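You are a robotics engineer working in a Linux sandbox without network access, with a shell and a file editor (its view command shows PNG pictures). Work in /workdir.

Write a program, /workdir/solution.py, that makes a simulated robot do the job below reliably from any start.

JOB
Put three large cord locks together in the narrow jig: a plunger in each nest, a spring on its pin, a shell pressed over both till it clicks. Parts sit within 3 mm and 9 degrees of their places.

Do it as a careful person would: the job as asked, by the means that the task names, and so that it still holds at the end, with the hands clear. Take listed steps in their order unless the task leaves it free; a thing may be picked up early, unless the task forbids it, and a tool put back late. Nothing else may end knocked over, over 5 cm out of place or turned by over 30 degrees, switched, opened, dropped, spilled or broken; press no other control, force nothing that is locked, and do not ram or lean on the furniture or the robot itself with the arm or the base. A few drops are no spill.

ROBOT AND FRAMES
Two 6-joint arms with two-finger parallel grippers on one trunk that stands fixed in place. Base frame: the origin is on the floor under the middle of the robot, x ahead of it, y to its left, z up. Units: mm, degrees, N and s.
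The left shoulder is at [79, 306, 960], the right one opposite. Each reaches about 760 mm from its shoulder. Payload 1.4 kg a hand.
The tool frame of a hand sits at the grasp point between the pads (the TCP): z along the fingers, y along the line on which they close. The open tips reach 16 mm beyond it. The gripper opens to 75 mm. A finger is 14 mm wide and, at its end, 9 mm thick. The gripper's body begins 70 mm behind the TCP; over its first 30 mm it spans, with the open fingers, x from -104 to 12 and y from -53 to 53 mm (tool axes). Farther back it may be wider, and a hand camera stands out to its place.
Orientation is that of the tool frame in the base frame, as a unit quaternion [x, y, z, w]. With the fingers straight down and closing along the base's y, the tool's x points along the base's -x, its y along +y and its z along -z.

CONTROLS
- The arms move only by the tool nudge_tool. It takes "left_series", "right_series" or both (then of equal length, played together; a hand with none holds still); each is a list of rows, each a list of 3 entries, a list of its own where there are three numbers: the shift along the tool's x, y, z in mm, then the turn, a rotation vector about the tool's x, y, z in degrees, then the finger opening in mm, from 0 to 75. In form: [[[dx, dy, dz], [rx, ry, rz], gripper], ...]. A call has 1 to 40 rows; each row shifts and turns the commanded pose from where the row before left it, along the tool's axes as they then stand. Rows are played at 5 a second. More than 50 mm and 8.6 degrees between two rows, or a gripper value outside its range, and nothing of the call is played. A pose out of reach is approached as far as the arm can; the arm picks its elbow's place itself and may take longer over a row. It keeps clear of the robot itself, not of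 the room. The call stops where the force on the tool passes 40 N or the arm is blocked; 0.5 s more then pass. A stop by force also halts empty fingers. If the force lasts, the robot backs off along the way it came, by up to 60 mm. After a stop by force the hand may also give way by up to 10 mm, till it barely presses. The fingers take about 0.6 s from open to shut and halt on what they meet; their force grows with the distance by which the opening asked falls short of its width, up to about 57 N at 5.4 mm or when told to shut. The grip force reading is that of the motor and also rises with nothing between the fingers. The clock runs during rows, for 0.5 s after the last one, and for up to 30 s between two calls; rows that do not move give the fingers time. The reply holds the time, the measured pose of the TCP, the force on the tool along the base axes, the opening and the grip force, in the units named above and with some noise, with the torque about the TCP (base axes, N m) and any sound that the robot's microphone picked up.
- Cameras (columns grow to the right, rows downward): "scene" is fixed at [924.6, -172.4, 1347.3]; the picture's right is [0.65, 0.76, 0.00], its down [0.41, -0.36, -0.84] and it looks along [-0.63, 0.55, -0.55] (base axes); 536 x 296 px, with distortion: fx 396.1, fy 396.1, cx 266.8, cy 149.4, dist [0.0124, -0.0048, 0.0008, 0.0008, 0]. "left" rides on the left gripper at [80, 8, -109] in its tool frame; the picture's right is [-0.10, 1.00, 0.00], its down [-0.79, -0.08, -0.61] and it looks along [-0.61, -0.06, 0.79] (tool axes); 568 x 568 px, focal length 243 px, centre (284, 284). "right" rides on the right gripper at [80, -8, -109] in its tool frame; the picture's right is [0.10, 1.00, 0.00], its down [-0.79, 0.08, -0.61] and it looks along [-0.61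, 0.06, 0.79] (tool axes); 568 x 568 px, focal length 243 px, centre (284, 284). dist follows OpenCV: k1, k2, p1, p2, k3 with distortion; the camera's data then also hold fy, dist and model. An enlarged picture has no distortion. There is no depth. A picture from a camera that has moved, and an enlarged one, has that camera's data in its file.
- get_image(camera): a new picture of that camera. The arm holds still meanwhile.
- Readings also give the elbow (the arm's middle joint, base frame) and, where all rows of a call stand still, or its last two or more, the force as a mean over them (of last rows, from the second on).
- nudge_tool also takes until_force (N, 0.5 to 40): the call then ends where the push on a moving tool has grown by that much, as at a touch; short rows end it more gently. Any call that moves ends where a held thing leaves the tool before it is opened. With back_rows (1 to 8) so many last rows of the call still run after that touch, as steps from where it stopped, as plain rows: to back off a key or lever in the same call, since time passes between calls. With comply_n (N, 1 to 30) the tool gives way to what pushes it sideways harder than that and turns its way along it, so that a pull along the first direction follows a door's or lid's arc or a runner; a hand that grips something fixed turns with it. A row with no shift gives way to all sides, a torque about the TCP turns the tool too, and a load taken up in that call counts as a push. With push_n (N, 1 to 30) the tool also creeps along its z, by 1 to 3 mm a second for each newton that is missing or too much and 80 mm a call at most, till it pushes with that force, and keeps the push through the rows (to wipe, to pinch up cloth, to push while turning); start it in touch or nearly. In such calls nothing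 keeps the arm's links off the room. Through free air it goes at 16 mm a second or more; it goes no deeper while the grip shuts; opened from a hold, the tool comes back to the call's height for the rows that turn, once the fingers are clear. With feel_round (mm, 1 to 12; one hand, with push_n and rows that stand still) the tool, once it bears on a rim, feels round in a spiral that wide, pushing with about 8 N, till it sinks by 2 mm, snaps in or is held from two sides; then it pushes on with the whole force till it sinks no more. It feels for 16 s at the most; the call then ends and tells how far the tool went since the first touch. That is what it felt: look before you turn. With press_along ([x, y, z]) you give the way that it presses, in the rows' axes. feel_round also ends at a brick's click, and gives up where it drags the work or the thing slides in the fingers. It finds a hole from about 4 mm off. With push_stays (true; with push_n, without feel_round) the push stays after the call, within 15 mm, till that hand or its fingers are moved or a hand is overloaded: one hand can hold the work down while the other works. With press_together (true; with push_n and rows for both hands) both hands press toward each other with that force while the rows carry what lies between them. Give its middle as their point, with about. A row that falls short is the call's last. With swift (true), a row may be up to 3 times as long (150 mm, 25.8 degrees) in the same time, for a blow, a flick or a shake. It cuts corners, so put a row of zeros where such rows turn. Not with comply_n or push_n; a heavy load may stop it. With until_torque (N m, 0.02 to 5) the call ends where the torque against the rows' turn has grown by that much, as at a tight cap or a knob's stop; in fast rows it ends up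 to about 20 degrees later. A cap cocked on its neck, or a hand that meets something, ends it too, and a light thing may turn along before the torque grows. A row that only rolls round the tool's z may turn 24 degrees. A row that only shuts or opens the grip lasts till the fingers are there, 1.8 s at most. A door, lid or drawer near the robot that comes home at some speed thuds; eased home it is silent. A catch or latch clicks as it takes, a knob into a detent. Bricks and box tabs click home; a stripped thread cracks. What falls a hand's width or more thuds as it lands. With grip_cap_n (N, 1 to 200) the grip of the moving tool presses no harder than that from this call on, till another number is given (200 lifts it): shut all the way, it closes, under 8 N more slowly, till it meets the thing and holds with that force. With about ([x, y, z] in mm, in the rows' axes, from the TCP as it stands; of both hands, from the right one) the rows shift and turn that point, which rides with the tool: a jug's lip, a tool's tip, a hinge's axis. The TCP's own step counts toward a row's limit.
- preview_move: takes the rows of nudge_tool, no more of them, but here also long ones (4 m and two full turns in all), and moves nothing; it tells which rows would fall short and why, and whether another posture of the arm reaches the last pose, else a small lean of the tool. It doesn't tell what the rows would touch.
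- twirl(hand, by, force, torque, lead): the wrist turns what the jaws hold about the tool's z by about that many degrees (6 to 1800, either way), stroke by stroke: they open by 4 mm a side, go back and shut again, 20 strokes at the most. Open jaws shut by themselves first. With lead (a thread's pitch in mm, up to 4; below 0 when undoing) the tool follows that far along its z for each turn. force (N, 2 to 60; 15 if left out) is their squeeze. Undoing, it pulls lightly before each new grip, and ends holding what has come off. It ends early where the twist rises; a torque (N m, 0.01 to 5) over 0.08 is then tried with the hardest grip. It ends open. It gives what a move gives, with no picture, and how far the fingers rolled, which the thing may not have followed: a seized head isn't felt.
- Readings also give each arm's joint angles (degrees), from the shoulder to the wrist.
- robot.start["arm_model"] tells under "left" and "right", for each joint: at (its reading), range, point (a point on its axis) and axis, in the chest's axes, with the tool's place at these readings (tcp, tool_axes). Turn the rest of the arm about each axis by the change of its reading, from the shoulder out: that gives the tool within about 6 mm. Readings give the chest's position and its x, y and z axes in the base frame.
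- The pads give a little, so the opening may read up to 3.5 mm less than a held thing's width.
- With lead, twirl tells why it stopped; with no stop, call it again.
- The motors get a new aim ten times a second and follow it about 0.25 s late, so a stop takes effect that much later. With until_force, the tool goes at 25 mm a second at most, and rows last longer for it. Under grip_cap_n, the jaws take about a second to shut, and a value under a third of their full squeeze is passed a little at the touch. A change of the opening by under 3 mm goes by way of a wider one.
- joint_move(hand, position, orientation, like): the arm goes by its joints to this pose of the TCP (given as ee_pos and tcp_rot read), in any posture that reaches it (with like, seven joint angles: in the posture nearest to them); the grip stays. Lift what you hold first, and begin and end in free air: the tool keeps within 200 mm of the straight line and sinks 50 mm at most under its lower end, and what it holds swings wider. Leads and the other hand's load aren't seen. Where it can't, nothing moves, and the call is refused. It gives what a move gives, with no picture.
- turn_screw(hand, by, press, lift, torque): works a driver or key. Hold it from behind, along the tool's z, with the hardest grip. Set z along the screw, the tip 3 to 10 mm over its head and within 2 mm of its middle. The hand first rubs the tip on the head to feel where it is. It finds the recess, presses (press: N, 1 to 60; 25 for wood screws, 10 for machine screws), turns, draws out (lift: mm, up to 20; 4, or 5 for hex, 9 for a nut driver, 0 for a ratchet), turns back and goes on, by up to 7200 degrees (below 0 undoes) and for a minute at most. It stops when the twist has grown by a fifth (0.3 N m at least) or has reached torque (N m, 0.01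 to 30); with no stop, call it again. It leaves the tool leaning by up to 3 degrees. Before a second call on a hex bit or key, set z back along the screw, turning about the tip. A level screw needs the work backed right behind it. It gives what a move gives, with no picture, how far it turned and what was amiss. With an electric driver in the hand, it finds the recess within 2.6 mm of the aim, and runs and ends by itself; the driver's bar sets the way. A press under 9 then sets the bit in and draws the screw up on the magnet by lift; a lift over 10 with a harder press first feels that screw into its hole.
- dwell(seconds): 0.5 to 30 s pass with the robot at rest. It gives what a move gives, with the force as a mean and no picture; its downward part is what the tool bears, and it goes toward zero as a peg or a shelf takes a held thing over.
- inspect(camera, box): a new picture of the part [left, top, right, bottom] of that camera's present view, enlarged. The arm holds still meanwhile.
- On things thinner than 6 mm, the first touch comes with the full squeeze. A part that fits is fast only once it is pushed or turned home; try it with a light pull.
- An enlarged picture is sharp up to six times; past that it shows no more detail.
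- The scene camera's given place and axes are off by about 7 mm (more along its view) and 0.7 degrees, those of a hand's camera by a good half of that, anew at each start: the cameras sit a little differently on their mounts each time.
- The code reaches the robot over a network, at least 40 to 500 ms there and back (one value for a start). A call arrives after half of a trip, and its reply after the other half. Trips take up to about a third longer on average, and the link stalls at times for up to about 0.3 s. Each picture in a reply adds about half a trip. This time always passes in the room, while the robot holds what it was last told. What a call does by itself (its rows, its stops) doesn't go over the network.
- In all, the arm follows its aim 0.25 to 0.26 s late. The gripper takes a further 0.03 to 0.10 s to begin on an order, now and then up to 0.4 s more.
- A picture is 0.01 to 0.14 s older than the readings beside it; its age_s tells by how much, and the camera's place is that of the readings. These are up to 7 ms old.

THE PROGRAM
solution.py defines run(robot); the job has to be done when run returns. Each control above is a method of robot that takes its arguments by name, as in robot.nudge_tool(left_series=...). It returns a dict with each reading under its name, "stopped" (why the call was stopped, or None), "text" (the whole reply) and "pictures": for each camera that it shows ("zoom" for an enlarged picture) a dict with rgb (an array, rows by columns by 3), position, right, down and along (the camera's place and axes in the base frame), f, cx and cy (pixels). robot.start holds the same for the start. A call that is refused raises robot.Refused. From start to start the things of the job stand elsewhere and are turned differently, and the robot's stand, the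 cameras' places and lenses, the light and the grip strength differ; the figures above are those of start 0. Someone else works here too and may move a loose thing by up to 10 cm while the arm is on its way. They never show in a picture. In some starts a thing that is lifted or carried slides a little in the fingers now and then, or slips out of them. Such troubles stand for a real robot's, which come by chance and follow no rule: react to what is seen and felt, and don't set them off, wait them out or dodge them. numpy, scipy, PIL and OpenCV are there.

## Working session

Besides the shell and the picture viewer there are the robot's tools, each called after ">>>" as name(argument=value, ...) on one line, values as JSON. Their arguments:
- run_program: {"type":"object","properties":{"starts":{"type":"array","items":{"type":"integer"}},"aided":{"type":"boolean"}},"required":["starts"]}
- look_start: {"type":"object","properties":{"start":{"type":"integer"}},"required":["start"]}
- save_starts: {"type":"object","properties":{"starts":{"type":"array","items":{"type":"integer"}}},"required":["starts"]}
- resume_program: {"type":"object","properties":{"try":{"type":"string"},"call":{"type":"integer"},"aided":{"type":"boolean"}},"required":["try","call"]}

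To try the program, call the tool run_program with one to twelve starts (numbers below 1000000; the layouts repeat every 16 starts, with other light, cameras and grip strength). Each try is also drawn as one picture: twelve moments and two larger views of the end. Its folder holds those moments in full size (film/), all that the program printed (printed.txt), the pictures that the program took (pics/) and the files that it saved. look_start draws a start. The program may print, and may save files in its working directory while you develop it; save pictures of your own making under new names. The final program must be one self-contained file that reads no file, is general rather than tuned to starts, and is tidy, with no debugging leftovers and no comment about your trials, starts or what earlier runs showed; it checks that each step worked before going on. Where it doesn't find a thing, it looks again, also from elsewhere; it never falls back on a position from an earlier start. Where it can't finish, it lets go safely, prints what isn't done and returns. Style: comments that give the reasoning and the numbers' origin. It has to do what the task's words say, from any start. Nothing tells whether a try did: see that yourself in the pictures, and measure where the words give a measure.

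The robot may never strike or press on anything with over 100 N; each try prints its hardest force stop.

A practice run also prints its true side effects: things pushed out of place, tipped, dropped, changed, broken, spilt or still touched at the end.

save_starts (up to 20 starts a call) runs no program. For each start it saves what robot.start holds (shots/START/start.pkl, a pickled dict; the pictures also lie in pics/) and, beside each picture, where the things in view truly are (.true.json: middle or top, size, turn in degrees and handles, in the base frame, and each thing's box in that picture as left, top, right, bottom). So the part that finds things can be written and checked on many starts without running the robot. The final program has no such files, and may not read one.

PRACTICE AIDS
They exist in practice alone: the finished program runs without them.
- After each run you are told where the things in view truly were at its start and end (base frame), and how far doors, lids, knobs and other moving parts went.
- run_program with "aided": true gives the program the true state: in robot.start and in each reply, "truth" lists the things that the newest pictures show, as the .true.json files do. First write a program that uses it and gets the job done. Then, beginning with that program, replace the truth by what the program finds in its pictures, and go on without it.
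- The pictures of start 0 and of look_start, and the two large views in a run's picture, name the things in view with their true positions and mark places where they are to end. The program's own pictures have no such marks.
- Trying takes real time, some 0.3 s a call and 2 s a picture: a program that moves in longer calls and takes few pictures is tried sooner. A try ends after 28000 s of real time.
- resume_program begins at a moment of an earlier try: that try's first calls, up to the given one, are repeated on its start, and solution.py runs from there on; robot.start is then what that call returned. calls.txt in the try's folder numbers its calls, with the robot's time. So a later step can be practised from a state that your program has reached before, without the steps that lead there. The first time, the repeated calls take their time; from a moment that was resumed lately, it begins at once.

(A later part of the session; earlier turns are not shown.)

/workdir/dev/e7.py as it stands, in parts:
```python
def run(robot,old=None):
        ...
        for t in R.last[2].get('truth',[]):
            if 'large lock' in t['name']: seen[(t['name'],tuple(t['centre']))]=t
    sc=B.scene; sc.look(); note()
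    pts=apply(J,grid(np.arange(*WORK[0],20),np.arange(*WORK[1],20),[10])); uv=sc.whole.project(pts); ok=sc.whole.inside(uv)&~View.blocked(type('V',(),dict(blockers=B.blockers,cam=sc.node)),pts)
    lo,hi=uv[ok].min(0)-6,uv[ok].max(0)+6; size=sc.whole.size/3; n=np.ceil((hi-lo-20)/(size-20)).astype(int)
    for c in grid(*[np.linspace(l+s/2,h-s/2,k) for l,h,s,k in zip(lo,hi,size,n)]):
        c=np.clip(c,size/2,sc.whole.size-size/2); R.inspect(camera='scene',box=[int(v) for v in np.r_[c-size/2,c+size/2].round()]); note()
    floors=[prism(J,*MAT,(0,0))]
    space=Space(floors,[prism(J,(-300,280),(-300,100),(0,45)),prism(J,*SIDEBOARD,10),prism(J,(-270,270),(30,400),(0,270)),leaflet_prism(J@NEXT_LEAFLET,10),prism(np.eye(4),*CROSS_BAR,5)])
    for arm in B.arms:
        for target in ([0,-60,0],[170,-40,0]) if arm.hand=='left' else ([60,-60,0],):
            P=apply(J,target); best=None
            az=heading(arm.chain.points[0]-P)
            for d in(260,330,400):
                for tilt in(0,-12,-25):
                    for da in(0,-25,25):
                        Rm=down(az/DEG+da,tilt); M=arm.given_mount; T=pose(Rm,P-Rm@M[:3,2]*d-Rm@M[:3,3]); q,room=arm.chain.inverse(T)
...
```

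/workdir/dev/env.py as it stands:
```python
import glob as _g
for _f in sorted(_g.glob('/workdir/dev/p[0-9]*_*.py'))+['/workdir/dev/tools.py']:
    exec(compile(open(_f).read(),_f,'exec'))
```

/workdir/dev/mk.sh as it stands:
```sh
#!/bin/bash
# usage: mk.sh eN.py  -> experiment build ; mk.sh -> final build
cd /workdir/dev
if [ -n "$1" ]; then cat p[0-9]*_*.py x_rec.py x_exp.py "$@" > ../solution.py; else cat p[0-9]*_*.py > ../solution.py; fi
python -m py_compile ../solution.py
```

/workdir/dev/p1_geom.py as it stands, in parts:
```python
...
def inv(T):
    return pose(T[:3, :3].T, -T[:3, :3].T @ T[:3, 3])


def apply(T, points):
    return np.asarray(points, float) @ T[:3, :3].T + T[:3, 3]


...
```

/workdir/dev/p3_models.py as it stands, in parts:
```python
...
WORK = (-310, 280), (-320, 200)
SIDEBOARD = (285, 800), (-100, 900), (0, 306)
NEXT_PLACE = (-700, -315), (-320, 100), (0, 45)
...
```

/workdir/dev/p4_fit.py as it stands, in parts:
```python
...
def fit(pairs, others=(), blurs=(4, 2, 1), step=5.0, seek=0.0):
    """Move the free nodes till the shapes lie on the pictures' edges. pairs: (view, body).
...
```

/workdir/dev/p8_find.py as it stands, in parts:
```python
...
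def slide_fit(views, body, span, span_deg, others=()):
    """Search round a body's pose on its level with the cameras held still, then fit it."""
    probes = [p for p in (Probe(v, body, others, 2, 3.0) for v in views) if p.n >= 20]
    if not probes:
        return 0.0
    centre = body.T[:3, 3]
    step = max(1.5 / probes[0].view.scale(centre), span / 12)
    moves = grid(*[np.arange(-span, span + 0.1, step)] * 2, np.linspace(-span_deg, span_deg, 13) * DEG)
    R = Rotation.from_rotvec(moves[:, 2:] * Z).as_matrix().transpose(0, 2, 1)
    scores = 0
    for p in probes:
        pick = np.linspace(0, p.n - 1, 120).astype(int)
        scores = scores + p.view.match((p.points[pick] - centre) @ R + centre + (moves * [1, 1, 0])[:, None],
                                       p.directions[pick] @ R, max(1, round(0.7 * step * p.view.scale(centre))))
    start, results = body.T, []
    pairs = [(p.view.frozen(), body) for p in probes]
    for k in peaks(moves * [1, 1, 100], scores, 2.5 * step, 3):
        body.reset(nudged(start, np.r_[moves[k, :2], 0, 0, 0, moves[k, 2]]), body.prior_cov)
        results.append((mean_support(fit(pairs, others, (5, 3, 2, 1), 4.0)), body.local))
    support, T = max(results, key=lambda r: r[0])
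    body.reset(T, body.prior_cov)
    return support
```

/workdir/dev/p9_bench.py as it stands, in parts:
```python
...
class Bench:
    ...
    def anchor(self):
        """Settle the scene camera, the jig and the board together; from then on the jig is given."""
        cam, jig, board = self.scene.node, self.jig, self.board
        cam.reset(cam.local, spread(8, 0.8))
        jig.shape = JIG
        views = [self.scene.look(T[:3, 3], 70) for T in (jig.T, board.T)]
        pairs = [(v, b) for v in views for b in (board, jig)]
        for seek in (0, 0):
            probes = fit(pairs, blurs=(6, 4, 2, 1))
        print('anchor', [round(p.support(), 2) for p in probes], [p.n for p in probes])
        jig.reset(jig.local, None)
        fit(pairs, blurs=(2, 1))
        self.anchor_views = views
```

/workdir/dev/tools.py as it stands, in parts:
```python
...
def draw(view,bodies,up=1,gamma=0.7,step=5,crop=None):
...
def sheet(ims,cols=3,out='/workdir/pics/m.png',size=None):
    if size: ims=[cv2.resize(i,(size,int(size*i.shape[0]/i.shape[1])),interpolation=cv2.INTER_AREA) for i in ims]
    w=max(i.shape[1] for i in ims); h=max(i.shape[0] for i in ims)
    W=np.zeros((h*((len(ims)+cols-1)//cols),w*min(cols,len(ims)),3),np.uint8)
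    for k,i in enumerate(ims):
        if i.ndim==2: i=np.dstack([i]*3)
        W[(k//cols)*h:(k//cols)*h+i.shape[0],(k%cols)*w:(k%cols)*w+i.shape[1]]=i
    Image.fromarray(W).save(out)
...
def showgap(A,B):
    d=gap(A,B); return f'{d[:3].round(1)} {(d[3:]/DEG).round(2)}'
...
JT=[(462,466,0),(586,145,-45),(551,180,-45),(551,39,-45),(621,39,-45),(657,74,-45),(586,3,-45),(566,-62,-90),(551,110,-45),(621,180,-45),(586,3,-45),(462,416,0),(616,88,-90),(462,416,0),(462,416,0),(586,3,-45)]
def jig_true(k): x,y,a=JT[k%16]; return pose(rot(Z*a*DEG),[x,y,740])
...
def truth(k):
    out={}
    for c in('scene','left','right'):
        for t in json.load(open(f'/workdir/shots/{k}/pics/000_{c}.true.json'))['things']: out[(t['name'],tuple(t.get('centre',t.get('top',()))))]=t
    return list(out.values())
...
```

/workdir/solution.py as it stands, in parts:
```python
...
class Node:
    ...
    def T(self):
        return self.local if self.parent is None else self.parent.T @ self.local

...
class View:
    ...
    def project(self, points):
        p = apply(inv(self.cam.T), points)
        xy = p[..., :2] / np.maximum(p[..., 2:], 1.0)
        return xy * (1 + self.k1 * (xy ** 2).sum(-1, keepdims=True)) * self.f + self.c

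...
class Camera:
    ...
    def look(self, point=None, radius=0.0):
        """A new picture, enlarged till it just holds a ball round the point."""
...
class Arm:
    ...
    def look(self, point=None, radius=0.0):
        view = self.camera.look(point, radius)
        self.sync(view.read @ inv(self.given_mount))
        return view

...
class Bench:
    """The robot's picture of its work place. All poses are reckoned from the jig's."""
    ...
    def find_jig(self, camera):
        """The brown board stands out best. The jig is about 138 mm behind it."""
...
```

```bash
cd /workdir/dev; python - <<'E'
exec(open('/workdir/dev/env.py').read())
for k in range(16):
    J=jig_true(k); tr=truth(k)
    for t in tr:
        if 'board' in t['name'] or (t['name']=='leaflet' and apply(inv(J),t['centre'])[0]>-300): print(k,t['name'],apply(inv(J),t['centre'])[:2].round(),t['yaw']-JT[k][2],end=' | ')
    print()
E
```

```text
0 lock parts board [   0. -138.] 0.0 | 0 leaflet [ -7. 142.] -2.0 | 
1 lock parts board [  -0. -139.] 0.0 | 
2 lock parts board [   0. -139.] 0.0 | 
3 lock parts board [   0. -139.] 0.0 | 3 leaflet [-20. 156.] 19.0 | 
4 lock parts board [   0. -139.] 0.0 | 
5 lock parts board [  13. -112.] 4.0 | 
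6 lock parts board [   0. -139.] 0.0 | 
7 lock parts board [  -0. -138.] 0.0 | 7 leaflet [ -6. 185.] -3.0 | Traceback (most recent call last):
  File "<stdin>", line 5, in <module>
KeyError: 'yaw'
```

```bash
cd /workdir/dev; cat > t24.py <<'E'
exec(open('/workdir/solution.py').read()); exec(open('tools.py').read()); import pickle,time
class F:
    def __init__(s,k): s.start=pickle.load(open(f'/workdir/shots/{k}/start.pkl','rb'))
    def get_image(s,camera): return s.start
    def inspect(s,camera,box): return {'pictures':{'zoom':s.start['pictures'][camera]}}
ims=[]
for k in (2,9,12,6):
    t=time.time(); B=Bench(F(k)); ok=B.find_jig(B.scene); print(k,showgap(B.jig.T,jig_true(k)),showgap(B.board.T,jig_true(k)))
    v=B.scene.look(); c=v.project(B.board.T[:3,3]).astype(int); ims.append(draw(v,[B.jig,B.board],4,step=2,crop=(c[0]-80,c[1]-70,c[0]+110,c[1]+60)))
sheet(ims,2)
E
python t24.py
```

```text
[1.29, 1.71]
2 [-14.4  -8.3   0. ] [-0.   -0.    6.02] [-102.6 -100.5   -0. ] [-0.   -0.    0.45]
[1.47, 1.82]
9 [ -6.4 -17.2  -0. ] [-0.   -0.    0.11] [-101.6 -114.5   -0. ] [-0.   -0.   -0.05]
[1.15, 1.71]
12 [-3.6 -5.8  0. ] [ 0.   -0.   -0.67] [-140.6   -2.8    0. ] [ 0.  -0.  -0.8]
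[1.09, 1.86]
6 [-9.9  8.   0. ] [0.   0.   0.38] [-107.1  -90.9    0. ] [0.   0.   0.42]
```

View /workdir/pics/m.png

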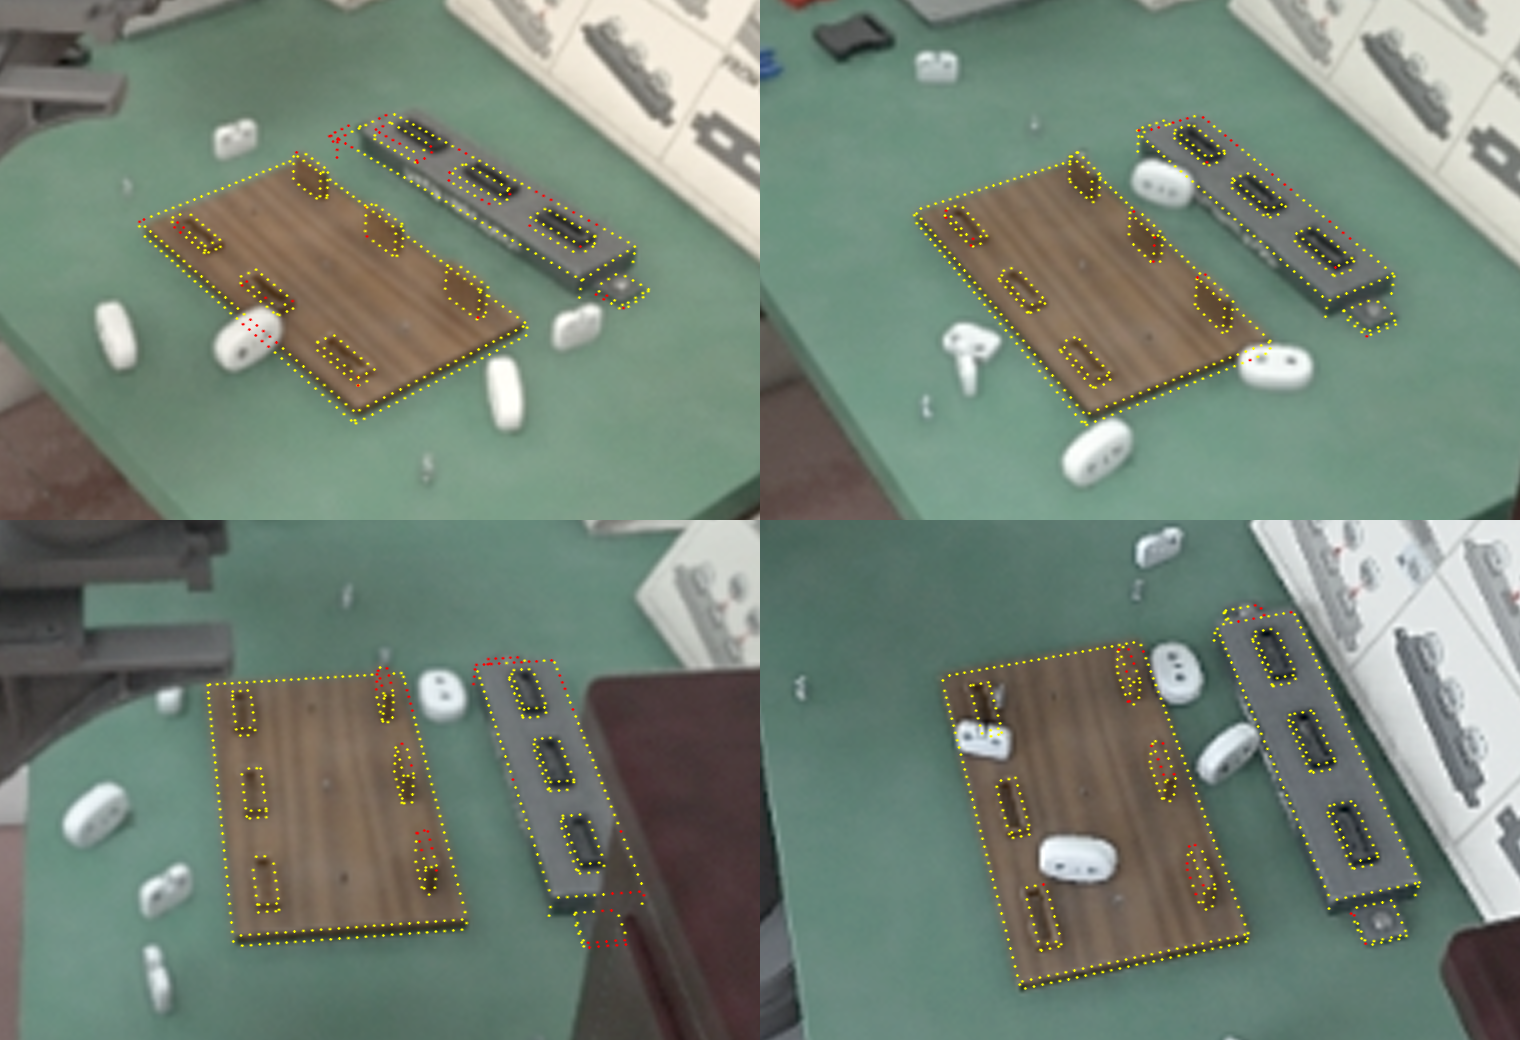

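```bash
cd /workdir/dev; sed -i 's/fit(pairs, others, (5, 3, 2, 1), 4.0)/fit(pairs, others, (2.5, 1.5, 1), 4.0)/' p8_find.py; python - <<'E'
s=open('p9_bench.py').read()
s=s.replace('''        for seek in (0, 0):
            probes = fit(pairs, blurs=(6, 4, 2, 1))
''','''        probes = fit(pairs, blurs=(4, 3, 2, 1))
''')
open('p9_bench.py','w').write(s)
E
sed -i 's/SIDEBOARD = (285, 800), (-100, 900)/SIDEBOARD = (290, 800), (-97, 900)/' p3_models.py; sed -i 's/prism(J,\*SIDEBOARD,10)/prism(J,*SIDEBOARD,20)/' e7.py; ./mk.sh e7.py
```

```text
(no output)
```

>>> run_program(starts=[1,7], aided=true)

```text
start 1: the program ran to its end; ended at 48 s after 37 calls; force stops 0; side effects: none; picture: runs/011_start1/film.png
truly, at the start (base frame, mm): large lock plunger middle [492.0, -93.0, 752.0], turned -177.0 degrees; large lock plunger middle [439.0, -82.0, 752.0], turned -28.0 degrees; large lock plunger middle [609.0, 57.0, 752.0], turned 172.0 degrees; large lock spring middle [418.0, 117.0, 757.0], turned 120.0 degrees; large lock shell middle [391.0, -56.0, 754.0], turned 95.0 degrees; large lock shell middle [516.0, 138.0, 754.0], turned 145.0 degrees; large lock shell middle [489.0, 38.0, 763.0], turned 27.0 degrees; buckle prong half middle [176.0, 226.0, 746.0], turned -53.0 degrees; buckle socket half middle [241.0, 294.0, 746.0], turned -43.0 degrees; lock parts board middle [488.0, 47.0, 756.0], turned -45.0 degrees; buckle socket half middle [176.0, 359.0, 746.0], turned -37.0 degrees
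truly, at the end (base frame, mm): large lock plunger middle [492.0, -93.0, 752.0], turned -177.0 degrees; large lock spring middle [465.0, 88.0, 757.0], turned -67.0 degrees; large lock plunger middle [439.0, -82.0, 752.0], turned -28.0 degrees; large lock spring middle [681.0, 99.0, 748.0], turned -80.0 degrees; large lock plunger middle [609.0, 57.0, 752.0], turned 172.0 degrees; large lock spring middle [418.0, 117.0, 757.0], turned 120.0 degrees; large lock shell middle [391.0, -56.0, 754.0], turned 95.0 degrees; large lock shell middle [516.0, 138.0, 754.0], turned 145.0 degrees; large lock shell middle [489.0, 38.0, 763.0], turned 27.0 degrees; leaflet middle [377.0, 625.0, 873.0], turned -45.0 degrees; buckle socket half middle [111.0, 424.0, 746.0], turned -40.0 degrees; buckle socket half middle [176.0, 359.0, 746.0], turned -37.0 degrees; buckle socket half middle [241.0, 294.0, 746.0], turned -43.0 degrees; buckle prong half middle [176.0, 226.0, 746.0], turned -53.0 degrees; lock parts board middle [488.0, 47.0, 756.0], turned -45.0 degrees
[0.93, 1.64]
anchor [0.9, 0.93, 0.9, 0.96] [193, 543, 521, 74]
jig [584.48 149.35 740.  ] -44.71830574583961 board [   0.7 -138.7    0. ] [-0. -0. -0.]
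left [0, -60, 0] 29 None
fix 0.9360137272182031 [-1.7  6.7  2.6] [1.1 1.  1. ]
left [170, -40, 0] 9 None
fix 0.9689018818986416 [-1.1  3.2 -0.9] [0.1 0.3 0.3]
right [60, -60, 0] 16 None
fix 0.9259801674927427 [ 2.5 -7.2 -0.5] [-1.6  1.3  4. ]
large lock plunger [492.0, -93.0, 752.0] -177.0 0
large lock spring [465.0, 88.0, 757.0] -67.0 0
large lock plunger [439.0, -82.0, 752.0] -28.0 0
large lock plunger [609.0, 57.0, 752.0] 172.0 0
large lock spring [418.0, 117.0, 757.0] 120.0 0
large lock shell [391.0, -56.0, 754.0] 95.0 7
large lock shell [516.0, 138.0, 754.0] 145.0 7
large lock shell [489.0, 38.0, 763.0] 27.0 7
large lock spring [681.0, 99.0, 748.0] -80.0 0

start 7: the program ran to its end; ended at 61 s after 37 calls; force stops 0; side effects: none; picture: runs/011_start7/film.png
truly, at the start (base frame, mm): large lock plunger middle [533.0, -211.0, 752.0], turned -62.0 degrees; large lock plunger middle [405.0, 162.0, 752.0], turned 71.0 degrees; large lock plunger middle [335.0, -146.0, 743.0], turned 84.0 degrees; large lock spring middle [469.0, -268.0, 748.0], turned -171.0 degrees; large lock shell middle [413.0, 107.0, 754.0], turned 132.0 degrees; large lock shell middle [518.0, -104.0, 754.0], turned 0.0 degrees; large lock shell middle [342.0, -210.0, 754.0], turned -133.0 degrees; lock parts board middle [428.0, -62.0, 756.0], turned -90.0 degrees; buckle prong half middle [334.0, 285.0, 746.0], turned -98.0 degrees; buckle socket half middle [428.0, 287.0, 746.0], turned -88.0 degrees; buckle prong half middle [334.0, 377.0, 746.0], turned -96.0 degrees; buckle socket half middle [428.0, 379.0, 746.0], turned -82.0 degrees; leaflet middle [751.0, -56.0, 873.0], turned -93.0 degrees; first sideboard drawer middle [622.0, -535.0, 914.0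], slid to 0.0 (shut 0.0, open 300.0)
truly, at the end (base frame, mm): large lock plunger middle [533.0, -211.0, 752.0], turned -62.0 degrees; large lock spring middle [525.0, -33.0, 748.0], turned -8.0 degrees; large lock plunger middle [405.0, 162.0, 752.0], turned 71.0 degrees; large lock spring middle [508.0, -61.0, 748.0], turned 13.0 degrees; large lock plunger middle [335.0, -146.0, 743.0], turned 84.0 degrees; large lock spring middle [469.0, -268.0, 748.0], turned -171.0 degrees; large lock shell middle [413.0, 107.0, 754.0], turned 132.0 degrees; large lock shell middle [518.0, -104.0, 754.0], turned 0.0 degrees; large lock shell middle [342.0, -210.0, 754.0], turned -133.0 degrees; buckle prong half middle [334.0, 471.0, 746.0], turned -90.0 degrees; buckle prong half middle [334.0, 377.0, 746.0], turned -96.0 degrees; lock parts board middle [428.0, -62.0, 756.0], turned -90.0 degrees; buckle prong half middle [334.0, 285.0, 746.0], turned -98.0 degrees; buckle socket half middle [428.0, 379.0, 746.0], turned -82.0 degrees; buckle socket half middle [428.0, 287.0, 746.0], turned -88.0 degrees
truly, parts that move: first sideboard drawer slides from 0 (shut) to 300 (open) mm: 0 at the start, 0 to 0 on the way, 0 at the end
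[1.08, 1.83]
anchor [0.93, 0.99, 0.94, 0.99] [197, 464, 347, 85]
jig [557.43 -53.4  740.  ] -89.93888095463123 board [  -0.4 -139.1    0. ] [-0.  -0.   0.1]
left [0, -60, 0] 22 None
fix 0.9512416935414036 [-12.5   6.8   2.1] [ 1.1 -1.3  1.8]
left [170, -40, 0] 13 None
fix 0.9447441124320655 [-2.2  3.6 -1.1] [ 0.  -0.   0.3]
right [60, -60, 0] 15 None
fix 0.9478487815413597 [-10.9   8.6   3.4] [ 0.8 -0.3 -1.6]
large lock plunger [533.0, -211.0, 752.0] -62.0 0
large lock spring [525.0, -33.0, 748.0] -8.0 0
large lock plunger [405.0, 162.0, 752.0] 71.0 0
large lock spring [508.0, -61.0, 748.0] 13.0 0
large lock plunger [335.0, -146.0, 743.0] 84.0 90
large lock spring [469.0, -268.0, 748.0] -171.0 0
large lock shell [413.0, 107.0, 754.0] 132.0 7
large lock shell [518.0, -104.0, 754.0] 0.0 1
large lock shell [342.0, -210.0, 754.0] -133.0 7
```

```bash
cd /workdir/dev; cat >> x_rec.py <<'E'
import builtins as _b
_logf = []
def print(*a, **k):
    if not _logf: _logf.append(open('log.txt', 'w'))
    _b.print(*a, **k, file=_logf[0]); _logf[0].flush()
    if _os.environ.get('ECHO'): _b.print(*a, **k)
E
./mk.sh e7.py
```

```text
(no output)
```

>>> run_program(starts=[0,2,3,4,5,6,8,9,10,11,12,13], aided=true)

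```text
start 0: the program ran to its end; ended at 38 s after 34 calls; force stops 0; side effects: none; picture: runs/012_start0/film.png
truly, at the start (base frame, mm): large lock plunger middle [222.0, 362.0, 752.0], turned -124.0 degrees; large lock plunger middle [480.0, 336.0, 761.0], turned -63.0 degrees; large lock plunger middle [681.0, 369.0, 752.0], turned 119.0 degrees; large lock shell middle [612.0, 408.0, 754.0], turned -77.0 degrees; large lock shell middle [380.0, 417.0, 754.0], turned 70.0 degrees; large lock shell middle [412.0, 207.0, 754.0], turned 105.0 degrees; lock parts board middle [462.0, 328.0, 756.0], turned 0.0 degrees; leaflet middle [455.0, 608.0, 873.0], turned -2.0 degrees; buckle socket half middle [113.0, 328.0, 746.0], turned 2.0 degrees; buckle prong half middle [115.0, 234.0, 746.0], turned -8.0 degrees
truly, at the end (base frame, mm): large lock plunger middle [222.0, 362.0, 752.0], turned -124.0 degrees; large lock spring middle [513.0, 182.0, 748.0], turned -180.0 degrees; large lock plunger middle [480.0, 336.0, 761.0], turned -63.0 degrees; large lock plunger middle [681.0, 369.0, 752.0], turned 119.0 degrees; large lock spring middle [431.0, 408.0, 748.0], turned 160.0 degrees; large lock shell middle [612.0, 408.0, 754.0], turned -77.0 degrees; large lock shell middle [380.0, 417.0, 754.0], turned 70.0 degrees; large lock shell middle [412.0, 207.0, 754.0], turned 105.0 degrees; leaflet middle [455.0, 608.0, 873.0], turned -2.0 degrees; buckle socket half middle [113.0, 328.0, 746.0], turned 2.0 degrees; leaflet middle [-25.0, 659.0, 873.0], turned 0.0 degrees; buckle prong half middle [115.0, 234.0, 746.0], turned -8.0 degrees; lock parts board middle [462.0, 328.0, 756.0], turned 0.0 degrees

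start 2: the program ran to its end; ended at 67 s after 37 calls; force stops 0; side effects: none; picture: runs/012_start2/film.png
truly, at the start (base frame, mm): large lock plunger middle [605.0, 43.0, 752.0], turned 38.0 degrees; large lock plunger middle [372.0, 219.0, 752.0], turned -141.0 degrees; large lock plunger middle [494.0, -156.0, 752.0], turned -51.0 degrees; large lock spring middle [309.0, 153.0, 748.0], turned -46.0 degrees; large lock shell middle [418.0, 1.0, 755.0], turned -135.0 degrees; large lock shell middle [565.0, -23.0, 754.0], turned 102.0 degrees; large lock shell middle [341.0, -5.0, 754.0], turned -60.0 degrees; buckle prong half middle [140.0, 261.0, 746.0], turned -53.0 degrees; buckle socket half middle [206.0, 329.0, 746.0], turned -43.0 degrees; lock parts board middle [453.0, 82.0, 756.0], turned -45.0 degrees; buckle socket half middle [141.0, 394.0, 746.0], turned -37.0 degrees
truly, at the end (base frame, mm): large lock plunger middle [605.0, 43.0, 752.0], turned 38.0 degrees; large lock spring middle [526.0, -83.0, 748.0], turned -174.0 degrees; large lock plunger middle [372.0, 219.0, 752.0], turned -141.0 degrees; large lock spring middle [623.0, 151.0, 748.0], turned 137.0 degrees; large lock plunger middle [494.0, -156.0, 752.0], turned -51.0 degrees; large lock shell middle [418.0, 1.0, 755.0], turned -135.0 degrees; large lock shell middle [565.0, -23.0, 754.0], turned 102.0 degrees; large lock shell middle [341.0, -5.0, 754.0], turned -60.0 degrees; leaflet middle [342.0, 660.0, 873.0], turned -45.0 degrees; buckle socket half middle [141.0, 394.0, 746.0], turned -37.0 degrees; buckle socket half middle [206.0, 329.0, 746.0], turned -43.0 degrees; buckle prong half middle [140.0, 261.0, 746.0], turned -53.0 degrees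; lock parts board middle [453.0, 82.0, 756.0], turned -45.0 degrees

start 3: the program ran to its end; ended at 60 s after 37 calls; force stops 0; side effects: none; picture: runs/012_start3/film.png
truly, at the start (base frame, mm): large lock plunger middle [356.0, -90.0, 755.0], turned -134.0 degrees; large lock spring middle [338.0, 93.0, 748.0], turned -122.0 degrees; large lock plunger middle [586.0, -228.0, 752.0], turned 72.0 degrees; large lock plunger middle [604.0, -92.0, 752.0], turned -106.0 degrees; large lock shell middle [458.0, -203.0, 754.0], turned -88.0 degrees; large lock shell middle [317.0, -56.0, 754.0], turned -159.0 degrees; large lock shell middle [430.0, -27.0, 763.0], turned -18.0 degrees; buckle prong half middle [140.0, 120.0, 746.0], turned -53.0 degrees; buckle socket half middle [206.0, 187.0, 746.0], turned -43.0 degrees; lock parts board middle [453.0, -59.0, 756.0], turned -45.0 degrees; buckle socket half middle [141.0, 253.0, 746.0], turned -37.0 degrees; leaflet middle [647.0, 163.0, 873.0], turned -26.0 degrees
truly, at the end (base frame, mm): large lock plunger middle [356.0, -90.0, 755.0], turned -134.0 degrees; large lock plunger middle [586.0, -228.0, 752.0], turned 72.0 degrees; large lock spring middle [334.0, 10.0, 748.0], turned 81.0 degrees; large lock plunger middle [604.0, -92.0, 752.0], turned -106.0 degrees; large lock shell middle [458.0, -203.0, 754.0], turned -88.0 degrees; large lock shell middle [317.0, -56.0, 754.0], turned -159.0 degrees; large lock shell middle [430.0, -27.0, 763.0], turned -18.0 degrees; leaflet middle [342.0, 519.0, 873.0], turned -45.0 degrees; buckle socket half middle [141.0, 253.0, 746.0], turned -37.0 degrees; lock parts board middle [453.0, -59.0, 756.0], turned -45.0 degrees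; buckle prong half middle [140.0, 120.0, 746.0], turned -53.0 degrees; buckle socket half middle [206.0, 187.0, 746.0], turned -43.0 degrees

start 4: the program ran to its end; ended at 58 s after 37 calls; force stops 0; side effects: none; picture: runs/012_start4/film.png
truly, at the start (base frame, mm): large lock plunger middle [407.0, -82.0, 752.0], turned -172.0 degrees; large lock plunger middle [662.0, -135.0, 752.0], turned -60.0 degrees; large lock plunger middle [543.0, 65.0, 752.0], turned 114.0 degrees; large lock spring middle [332.0, 98.0, 748.0], turned -107.0 degrees; large lock shell middle [367.0, 1.0, 754.0], turned -157.0 degrees; large lock shell middle [518.0, -198.0, 754.0], turned 140.0 degrees; large lock shell middle [512.0, 105.0, 754.0], turned 170.0 degrees; buckle socket half middle [276.0, 188.0, 746.0], turned -43.0 degrees; buckle prong half middle [211.0, 120.0, 746.0], turned -53.0 degrees; buckle socket half middle [211.0, 253.0, 746.0], turned -37.0 degrees; buckle prong half middle [146.0, 185.0, 746.0], turned -51.0 degrees; lock parts board middle [523.0, -59.0, 756.0], turned -45.0 degrees; buckle socket half middle [146.0, 318.0, 746.0], turned -40.0 degrees; leaflet middle [413.0, 519.0, 873.0], turned -45.0 degrees
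truly, at the end (base frame, mm): large lock plunger middle [407.0, -82.0, 752.0], turned -172.0 degrees; large lock spring middle [414.0, -150.0, 748.0], turned -88.0 degrees; large lock plunger middle [662.0, -135.0, 752.0], turned -60.0 degrees; large lock spring middle [568.0, -139.0, 757.0], turned 52.0 degrees; large lock plunger middle [543.0, 65.0, 752.0], turned 114.0 degrees; large lock shell middle [367.0, 1.0, 754.0], turned -157.0 degrees; large lock shell middle [518.0, -198.0, 754.0], turned 140.0 degrees; large lock shell middle [512.0, 105.0, 754.0], turned 170.0 degrees; leaflet middle [413.0, 519.0, 873.0], turned -45.0 degrees; buckle socket half middle [146.0, 318.0, 746.0], turned -40.0 degrees; buckle socket half middle [211.0, 253.0, 746.0], turned -37.0 degrees; buckle prong half middle [211.0, 120.0, 746.0], turned -53.0 degrees; buckle socket half middle [276.0, 188.0, 746.0], turned -43.0 degrees; buckle prong half middle [146.0, 185.0, 746.0], turned -51.0 degrees; lock parts board middle [523.0, -59.0, 756.0], turned -45.0 degrees

start 5: the program ran to its end; ended at 49 s after 37 calls; force stops 0; side effects: none; picture: runs/012_start5/film.png
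truly, at the start (base frame, mm): large lock plunger middle [422.0, 15.0, 752.0], turned -127.0 degrees; large lock plunger middle [437.0, -49.0, 752.0], turned -170.0 degrees; large lock plunger middle [564.0, 52.0, 761.0], turned -53.0 degrees; large lock shell middle [515.0, -166.0, 754.0], turned -119.0 degrees; large lock shell middle [557.0, -192.0, 754.0], turned 111.0 degrees; large lock shell middle [414.0, 72.0, 754.0], turned -75.0 degrees; buckle prong half middle [247.0, 155.0, 746.0], turned -53.0 degrees; buckle socket half middle [312.0, 223.0, 746.0], turned -43.0 degrees; buckle prong half middle [181.0, 220.0, 746.0], turned -51.0 degrees; buckle socket half middle [247.0, 288.0, 746.0], turned -37.0 degrees; buckle socket half middle [182.0, 353.0, 746.0], turned -40.0 degrees; lock parts board middle [587.0, -15.0, 756.0], turned -41.0 degrees
truly, at the end (base frame, mm): large lock plunger middle [422.0, 15.0, 752.0], turned -127.0 degrees; large lock spring middle [677.0, -93.0, 742.0], turned -132.0 degrees; large lock plunger middle [437.0, -49.0, 752.0], turned -170.0 degrees; large lock spring middle [455.0, 53.0, 748.0], turned -23.0 degrees; large lock plunger middle [564.0, 52.0, 761.0], turned -53.0 degrees; large lock shell middle [515.0, -166.0, 754.0], turned -119.0 degrees; large lock shell middle [557.0, -192.0, 754.0], turned 111.0 degrees; large lock shell middle [414.0, 72.0, 754.0], turned -75.0 degrees; buckle socket half middle [117.0, 418.0, 746.0], turned -36.0 degrees; leaflet middle [448.0, 554.0, 873.0], turned -45.0 degrees; buckle socket half middle [182.0, 353.0, 746.0], turned -40.0 degrees; buckle socket half middle [247.0, 288.0, 746.0], turned -37.0 degrees; buckle prong half middle [115.0, 286.0, 746.0], turned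 -45.0 degrees; buckle prong half middle [247.0, 155.0, 746.0], turned -53.0 degrees; buckle prong half middle [181.0, 220.0, 746.0], turned -51.0 degrees; buckle socket half middle [312.0, 223.0, 746.0], turned -43.0 degrees

start 6: the program ran to its end; ended at 50 s after 37 calls; force stops 0; side effects: none; picture: runs/012_start6/film.png
truly, at the start (base frame, mm): large lock plunger middle [645.0, -197.0, 752.0], turned 176.0 degrees; large lock plunger middle [421.0, -99.0, 761.0], turned 19.0 degrees; large lock plunger middle [429.0, 101.0, 752.0], turned -120.0 degrees; large lock shell middle [511.0, -143.0, 763.0], turned -151.0 degrees; large lock shell middle [488.0, 16.0, 746.0], turned -45.0 degrees; large lock shell middle [546.0, -28.0, 754.0], turned 73.0 degrees; leaflet middle [377.0, 483.0, 873.0], turned -45.0 degrees; buckle socket half middle [111.0, 282.0, 746.0], turned -40.0 degrees; lock parts board middle [488.0, -95.0, 756.0], turned -45.0 degrees; buckle socket half middle [176.0, 217.0, 746.0], turned -37.0 degrees; buckle socket half middle [241.0, 152.0, 746.0], turned -43.0 degrees; buckle prong half middle [176.0, 85.0, 746.0], turned -53.0 degrees; buckle prong half middle [111.0, 150.0, 746.0], turned -51.0 degrees
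truly, at the end (base frame, mm): large lock plunger middle [645.0, -197.0, 752.0], turned 176.0 degrees; large lock spring middle [435.0, 63.0, 748.0], turned 81.0 degrees; large lock plunger middle [421.0, -99.0, 761.0], turned 19.0 degrees; large lock spring middle [300.0, -117.0, 748.0], turned -51.0 degrees; large lock plunger middle [429.0, 101.0, 752.0], turned -120.0 degrees; large lock spring middle [409.0, -64.0, 757.0], turned 97.0 degrees; large lock shell middle [511.0, -143.0, 763.0], turned -151.0 degrees; large lock shell middle [488.0, 16.0, 746.0], turned -45.0 degrees; large lock shell middle [546.0, -28.0, 754.0], turned 73.0 degrees; leaflet middle [377.0, 483.0, 873.0], turned -45.0 degrees; buckle prong half middle [176.0, 85.0, 746.0], turned -53.0 degrees; buckle socket half middle [111.0, 282.0, 746.0], turned -40.0 degrees; lock parts board middle [488.0, -95.0, 756.0], turned -45.0 degrees; buckle socket half middle [241.0, 152.0, 746.0], turned -43.0 degrees; buckle socket half middle [176.0, 217.0, 746.0], turned -37.0 degrees; buckle prong half middle [111.0, 150.0, 746.0], turned -51.0 degrees

start 8: the program ran to its end; ended at 46 s after 37 calls; force stops 0; side effects: none; picture: runs/012_start8/film.png
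truly, at the start (base frame, mm): large lock plunger middle [542.0, 24.0, 761.0], turned -58.0 degrees; large lock spring middle [316.0, 4.0, 748.0], turned -157.0 degrees; large lock plunger middle [621.0, -148.0, 752.0], turned -105.0 degrees; large lock plunger middle [395.0, 184.0, 752.0], turned 48.0 degrees; large lock shell middle [354.0, 122.0, 754.0], turned 153.0 degrees; large lock shell middle [618.0, -66.0, 754.0], turned -66.0 degrees; large lock shell middle [409.0, -73.0, 754.0], turned 113.0 degrees; buckle socket half middle [206.0, 258.0, 746.0], turned -43.0 degrees; buckle prong half middle [140.0, 191.0, 746.0], turned -53.0 degrees; lock parts board middle [473.0, 12.0, 756.0], turned -49.0 degrees; leaflet middle [679.0, 263.0, 873.0], turned -31.0 degrees
truly, at the end (base frame, mm): large lock plunger middle [542.0, 24.0, 761.0], turned -58.0 degrees; large lock spring middle [316.0, 4.0, 748.0], turned -157.0 degrees; large lock plunger middle [621.0, -148.0, 752.0], turned -105.0 degrees; large lock spring middle [462.0, -33.0, 757.0], turned -13.0 degrees; large lock plunger middle [395.0, 184.0, 752.0], turned 48.0 degrees; large lock spring middle [402.0, 4.0, 757.0], turned 141.0 degrees; large lock shell middle [354.0, 122.0, 754.0], turned 153.0 degrees; large lock shell middle [618.0, -66.0, 754.0], turned -66.0 degrees; large lock shell middle [409.0, -73.0, 754.0], turned 113.0 degrees; leaflet middle [342.0, 590.0, 873.0], turned -45.0 degrees; buckle socket half middle [141.0, 324.0, 746.0], turned -37.0 degrees; buckle socket half middle [206.0, 258.0, 746.0], turned -43.0 degrees; lock parts board middle [473.0, 12.0, 756.0], turned -49.0 degrees; buckle prong half middle [140.0, 191.0, 746.0], turned -53.0 degrees

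start 9: the program ran to its end; ended at 57 s after 35 calls; force stops 0; side effects: none; picture: runs/012_start9/film.png
truly, at the start (base frame, mm): large lock plunger middle [479.0, -27.0, 752.0], turned 116.0 degrees; large lock plunger middle [358.0, 292.0, 752.0], turned -168.0 degrees; large lock plunger middle [473.0, 2.0, 743.0], turned 164.0 degrees; large lock shell middle [569.0, -76.0, 754.0], turned -126.0 degrees; large lock shell middle [652.0, 27.0, 746.0], turned 11.0 degrees; large lock shell middle [555.0, 182.0, 754.0], turned 175.0 degrees; buckle socket half middle [276.0, 329.0, 746.0], turned -43.0 degrees; buckle prong half middle [211.0, 261.0, 746.0], turned -53.0 degrees; buckle socket half middle [211.0, 394.0, 746.0], turned -37.0 degrees; buckle prong half middle [146.0, 326.0, 746.0], turned -51.0 degrees; lock parts board middle [523.0, 82.0, 756.0], turned -45.0 degrees; buckle socket half middle [146.0, 459.0, 746.0], turned -40.0 degrees
truly, at the end (base frame, mm): large lock plunger middle [479.0, -27.0, 752.0], turned 116.0 degrees; large lock spring middle [467.0, -64.0, 748.0], turned -158.0 degrees; large lock plunger middle [358.0, 292.0, 752.0], turned -168.0 degrees; large lock spring middle [496.0, 194.0, 757.0], turned -130.0 degrees; large lock plunger middle [473.0, 2.0, 743.0], turned 164.0 degrees; large lock shell middle [569.0, -76.0, 754.0], turned -126.0 degrees; large lock shell middle [652.0, 27.0, 746.0], turned 11.0 degrees; large lock shell middle [555.0, 182.0, 754.0], turned 175.0 degrees; buckle socket half middle [146.0, 459.0, 746.0], turned -40.0 degrees; buckle socket half middle [211.0, 394.0, 746.0], turned -37.0 degrees; leaflet middle [413.0, 660.0, 873.0], turned -45.0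 degrees; buckle socket half middle [276.0, 329.0, 746.0], turned -43.0 degrees; buckle prong half middle [146.0, 326.0, 746.0], turned -51.0 degrees; buckle prong half middle [211.0, 261.0, 746.0], turned -53.0 degrees

start 10: the program ran to its end; ended at 70 s after 37 calls; force stops 0; side effects: none; picture: runs/012_start10/film.png
truly, at the start (base frame, mm): large lock plunger middle [342.0, 2.0, 752.0], turned -46.0 degrees; large lock plunger middle [389.0, -151.0, 752.0], turned 85.0 degrees; large lock plunger middle [614.0, -189.0, 752.0], turned -67.0 degrees; large lock spring middle [310.0, -129.0, 748.0], turned 170.0 degrees; large lock shell middle [402.0, -201.0, 754.0], turned -167.0 degrees; large lock shell middle [380.0, 5.0, 746.0], turned 86.0 degrees; large lock shell middle [488.0, -61.0, 763.0], turned 67.0 degrees; buckle prong half middle [176.0, 85.0, 746.0], turned -53.0 degrees; buckle socket half middle [241.0, 152.0, 746.0], turned -43.0 degrees; buckle socket half middle [176.0, 217.0, 746.0], turned -37.0 degrees; lock parts board middle [497.0, -75.0, 756.0], turned -51.0 degrees; leaflet middle [685.0, 90.0, 873.0], turned -47.0 degrees
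truly, at the end (base frame, mm): large lock plunger middle [342.0, 2.0, 752.0], turned -46.0 degrees; large lock spring middle [541.0, -85.0, 757.0], turned -108.0 degrees; large lock plunger middle [389.0, -151.0, 752.0], turned 85.0 degrees; large lock spring middle [673.0, -121.0, 748.0], turned 96.0 degrees; large lock plunger middle [614.0, -189.0, 752.0], turned -67.0 degrees; large lock spring middle [310.0, -129.0, 748.0], turned 170.0 degrees; large lock shell middle [402.0, -201.0, 754.0], turned -167.0 degrees; large lock shell middle [380.0, 5.0, 746.0], turned 86.0 degrees; large lock shell middle [488.0, -61.0, 763.0], turned 67.0 degrees; leaflet middle [377.0, 483.0, 873.0], turned -45.0 degrees; buckle prong half middle [176.0, 85.0, 746.0], turned -53.0 degrees; buckle socket half middle [111.0, 282.0, 746.0], turned -40.0 degrees; buckle socket half middle [176.0, 217.0, 746.0], turned -37.0 degrees; buckle socket half middle [241.0, 152.0, 746.0], turned -43.0 degrees; buckle prong half middle [111.0, 150.0, 746.0], turned -51.0 degrees; lock parts board middle [497.0, -75.0, 756.0], turned -51.0 degrees

start 11: the program ran to its end; ended at 47 s after 34 calls; force stops 0; side effects: none; picture: runs/012_start11/film.png
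truly, at the start (base frame, mm): large lock plunger middle [320.0, 206.0, 752.0], turned -35.0 degrees; large lock spring middle [284.0, 390.0, 748.0], turned 79.0 degrees; large lock plunger middle [426.0, 336.0, 761.0], turned -54.0 degrees; large lock spring middle [306.0, 361.0, 748.0], turned 144.0 degrees; large lock plunger middle [488.0, 168.0, 752.0], turned 149.0 degrees; large lock shell middle [607.0, 235.0, 746.0], turned 138.0 degrees; large lock shell middle [597.0, 388.0, 754.0], turned 69.0 degrees; large lock shell middle [325.0, 299.0, 754.0], turned 55.0 degrees; leaflet middle [446.0, 591.0, 873.0], turned 11.0 degrees; lock parts board middle [478.0, 273.0, 756.0], turned -1.0 degrees; leaflet middle [-25.0, 609.0, 873.0], turned 0.0 degrees
truly, at the end (base frame, mm): large lock plunger middle [320.0, 206.0, 752.0], turned -35.0 degrees; large lock spring middle [284.0, 390.0, 748.0], turned 79.0 degrees; large lock plunger middle [426.0, 336.0, 761.0], turned -54.0 degrees; large lock spring middle [306.0, 361.0, 748.0], turned 144.0 degrees; large lock plunger middle [488.0, 168.0, 752.0], turned 149.0 degrees; large lock shell middle [607.0, 235.0, 746.0], turned 138.0 degrees; large lock shell middle [597.0, 388.0, 754.0], turned 69.0 degrees; large lock shell middle [325.0, 299.0, 754.0], turned 55.0 degrees; leaflet middle [-25.0, 609.0, 873.0], turned 0.0 degrees; leaflet middle [446.0, 591.0, 873.0], turned 11.0 degrees

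start 12: the program ran to its end; ended at 48 s after 37 calls; force stops 0; side effects: none; picture: runs/012_start12/film.png
truly, at the start (base frame, mm): large lock plunger middle [371.0, -52.0, 752.0], turned -81.0 degrees; large lock plunger middle [379.0, 11.0, 752.0], turned 36.0 degrees; large lock plunger middle [524.0, -145.0, 752.0], turned 161.0 degrees; large lock shell middle [391.0, 192.0, 754.0], turned -98.0 degrees; large lock shell middle [565.0, 174.0, 746.0], turned 91.0 degrees; large lock shell middle [342.0, 73.0, 754.0], turned 42.0 degrees; lock parts board middle [478.0, 88.0, 756.0], turned -90.0 degrees; buckle prong half middle [384.0, 435.0, 746.0], turned -98.0 degrees; buckle socket half middle [478.0, 437.0, 746.0], turned -88.0 degrees; buckle prong half middle [384.0, 527.0, 746.0], turned -96.0 degrees; buckle socket half middle [478.0, 529.0, 746.0], turned -82.0 degrees
truly, at the end (base frame, mm): large lock plunger middle [371.0, -52.0, 752.0], turned -81.0 degrees; large lock plunger middle [379.0, 11.0, 752.0], turned 36.0 degrees; large lock plunger middle [524.0, -145.0, 752.0], turned 161.0 degrees; large lock spring middle [557.0, -113.0, 748.0], turned 78.0 degrees; large lock shell middle [391.0, 192.0, 754.0], turned -98.0 degrees; large lock shell middle [565.0, 174.0, 746.0], turned 91.0 degrees; large lock shell middle [342.0, 73.0, 754.0], turned 42.0 degrees; buckle prong half middle [384.0, 527.0, 746.0], turned -96.0 degrees; buckle prong half middle [384.0, 435.0, 746.0], turned -98.0 degrees; buckle prong half middle [384.0, 621.0, 746.0], turned -90.0 degrees; buckle socket half middle [478.0, 529.0, 746.0], turned -82.0 degrees; buckle socket half middle [478.0, 437.0, 746.0], turned -88.0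 degrees; buckle socket half middle [478.0, 621.0, 746.0], turned -85.0 degrees
truly, parts that move: first sideboard drawer slides from 0 (shut) to 300 (open) mm: 0 at the start, 0 to 0 on the way, 0 at the end

start 13: the program ran to its end; ended at 51 s after 35 calls; force stops 0; side effects: none; picture: runs/012_start13/film.png
truly, at the start (base frame, mm): large lock plunger middle [256.0, 384.0, 752.0], turned -11.0 degrees; large lock plunger middle [439.0, 129.0, 752.0], turned 21.0 degrees; large lock plunger middle [232.0, 302.0, 752.0], turned -76.0 degrees; large lock shell middle [300.0, 247.0, 754.0], turned 35.0 degrees; large lock shell middle [565.0, 184.0, 754.0], turned -123.0 degrees; large lock shell middle [629.0, 218.0, 754.0], turned 30.0 degrees; buckle socket half middle [113.0, 278.0, 746.0], turned 2.0 degrees; buckle prong half middle [115.0, 184.0, 746.0], turned -8.0 degrees; lock parts board middle [462.0, 278.0, 756.0], turned 0.0 degrees; leaflet middle [451.0, 646.0, 873.0], turned -6.0 degrees; leaflet middle [-25.0, 609.0, 873.0], turned 0.0 degrees
truly, at the end (base frame, mm): large lock plunger middle [256.0, 384.0, 752.0], turned -11.0 degrees; large lock spring middle [354.0, 364.0, 748.0], turned 140.0 degrees; large lock plunger middle [439.0, 129.0, 752.0], turned 21.0 degrees; large lock spring middle [539.0, 260.0, 757.0], turned -136.0 degrees; large lock plunger middle [232.0, 302.0, 752.0], turned -76.0 degrees; large lock spring middle [444.0, 386.0, 748.0], turned -122.0 degrees; large lock shell middle [300.0, 247.0, 754.0], turned 35.0 degrees; large lock shell middle [565.0, 184.0, 754.0], turned -123.0 degrees; large lock shell middle [629.0, 218.0, 754.0], turned 30.0 degrees; leaflet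 middle [-25.0, 609.0, 873.0], turned 0.0 degrees; leaflet middle [451.0, 646.0, 873.0], turned -6.0 degrees; buckle socket half middle [113.0, 278.0, 746.0], turned 2.0 degrees; buckle prong half middle [115.0, 184.0, 746.0], turned -8.0 degrees; lock parts board middle [462.0, 278.0, 756.0], turned 0.0 degrees
```

>>> run_program(starts=[14,15], aided=true)

```text
start 14: the program ran to its end; ended at 38 s after 34 calls; force stops 0; side effects: none; picture: runs/013_start14/film.png
truly, at the start (base frame, mm): large lock plunger middle [531.0, 379.0, 752.0], turned 22.0 degrees; large lock plunger middle [597.0, 289.0, 755.0], turned -9.0 degrees; large lock plunger middle [621.0, 220.0, 752.0], turned -171.0 degrees; large lock spring middle [349.0, 361.0, 748.0], turned 170.0 degrees; large lock shell middle [617.0, 370.0, 754.0], turned 4.0 degrees; large lock shell middle [393.0, 163.0, 754.0], turned -17.0 degrees; large lock shell middle [301.0, 292.0, 754.0], turned 75.0 degrees; leaflet middle [423.0, 571.0, 873.0], turned -5.0 degrees; buckle socket half middle [113.0, 278.0, 746.0], turned 2.0 degrees; lock parts board middle [462.0, 278.0, 756.0], turned 0.0 degrees; buckle prong half middle [115.0, 184.0, 746.0], turned -8.0 degrees; leaflet middle [-25.0, 609.0, 873.0], turned 0.0 degrees
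truly, at the end (base frame, mm): large lock plunger middle [531.0, 379.0, 752.0], turned 22.0 degrees; large lock spring middle [400.0, 335.0, 757.0], turned -17.0 degrees; large lock plunger middle [597.0, 289.0, 755.0], turned -9.0 degrees; large lock spring middle [594.0, 189.0, 748.0], turned -78.0 degrees; large lock plunger middle [621.0, 220.0, 752.0], turned -171.0 degrees; large lock spring middle [349.0, 361.0, 748.0], turned 170.0 degrees; large lock shell middle [617.0, 370.0, 754.0], turned 4.0 degrees; large lock shell middle [393.0, 163.0, 754.0], turned -17.0 degrees; large lock shell middle [301.0, 292.0, 754.0], turned 75.0 degrees; leaflet middle [423.0, 571.0, 873.0], turned -5.0 degrees; leaflet middle [-25.0, 609.0, 873.0], turned 0.0 degrees; buckle socket half middle [113.0, 278.0, 746.0], turned 2.0 degrees; buckle prong half middle [115.0, 184.0, 746.0], turned -8.0 degrees

start 15: the program ran to its end; ended at 52 s after 37 calls; force stops 0; side effects: none; picture: runs/013_start15/film.png
truly, at the start (base frame, mm): large lock plunger middle [424.0, -13.0, 761.0], turned 76.0 degrees; large lock plunger middle [737.0, -159.0, 752.0], turned -121.0 degrees; large lock plunger middle [520.0, -114.0, 761.0], turned -20.0 degrees; large lock shell middle [386.0, 43.0, 754.0], turned 122.0 degrees; large lock shell middle [660.0, -134.0, 754.0], turned -89.0 degrees; large lock shell middle [448.0, 73.0, 754.0], turned -74.0 degrees; buckle socket half middle [241.0, 152.0, 746.0], turned -43.0 degrees; buckle socket half middle [176.0, 218.0, 746.0], turned -37.0 degrees; buckle prong half middle [176.0, 85.0, 746.0], turned -53.0 degrees; buckle socket half middle [111.0, 282.0, 746.0], turned -40.0 degrees; leaflet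 middle [377.0, 484.0, 873.0], turned -45.0 degrees; lock parts board middle [488.0, -95.0, 756.0], turned -45.0 degrees
truly, at the end (base frame, mm): large lock plunger middle [424.0, -13.0, 761.0], turned 76.0 degrees; large lock spring middle [471.0, -281.0, 748.0], turned 135.0 degrees; large lock plunger middle [737.0, -159.0, 752.0], turned -121.0 degrees; large lock spring middle [456.0, -217.0, 748.0], turned -125.0 degrees; large lock plunger middle [520.0, -114.0, 761.0], turned -20.0 degrees; large lock spring middle [588.0, -135.0, 757.0], turned -131.0 degrees; large lock shell middle [386.0, 43.0, 754.0], turned 122.0 degrees; large lock shell middle [660.0, -134.0, 754.0], turned -89.0 degrees; large lock shell middle [448.0, 73.0, 754.0], turned -74.0 degrees; leaflet middle [377.0, 484.0, 873.0], turned -45.0 degrees; buckle prong half middle [176.0, 85.0, 746.0], turned -53.0 degrees; buckle socket half middle [111.0, 282.0, 746.0], turned -40.0 degrees; buckle socket half middle [176.0, 218.0, 746.0], turned -37.0 degrees; buckle socket half middle [241.0, 152.0, 746.0], turned -43.0 degrees; lock parts board middle [488.0, -95.0, 756.0], turned -45.0 degrees
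```

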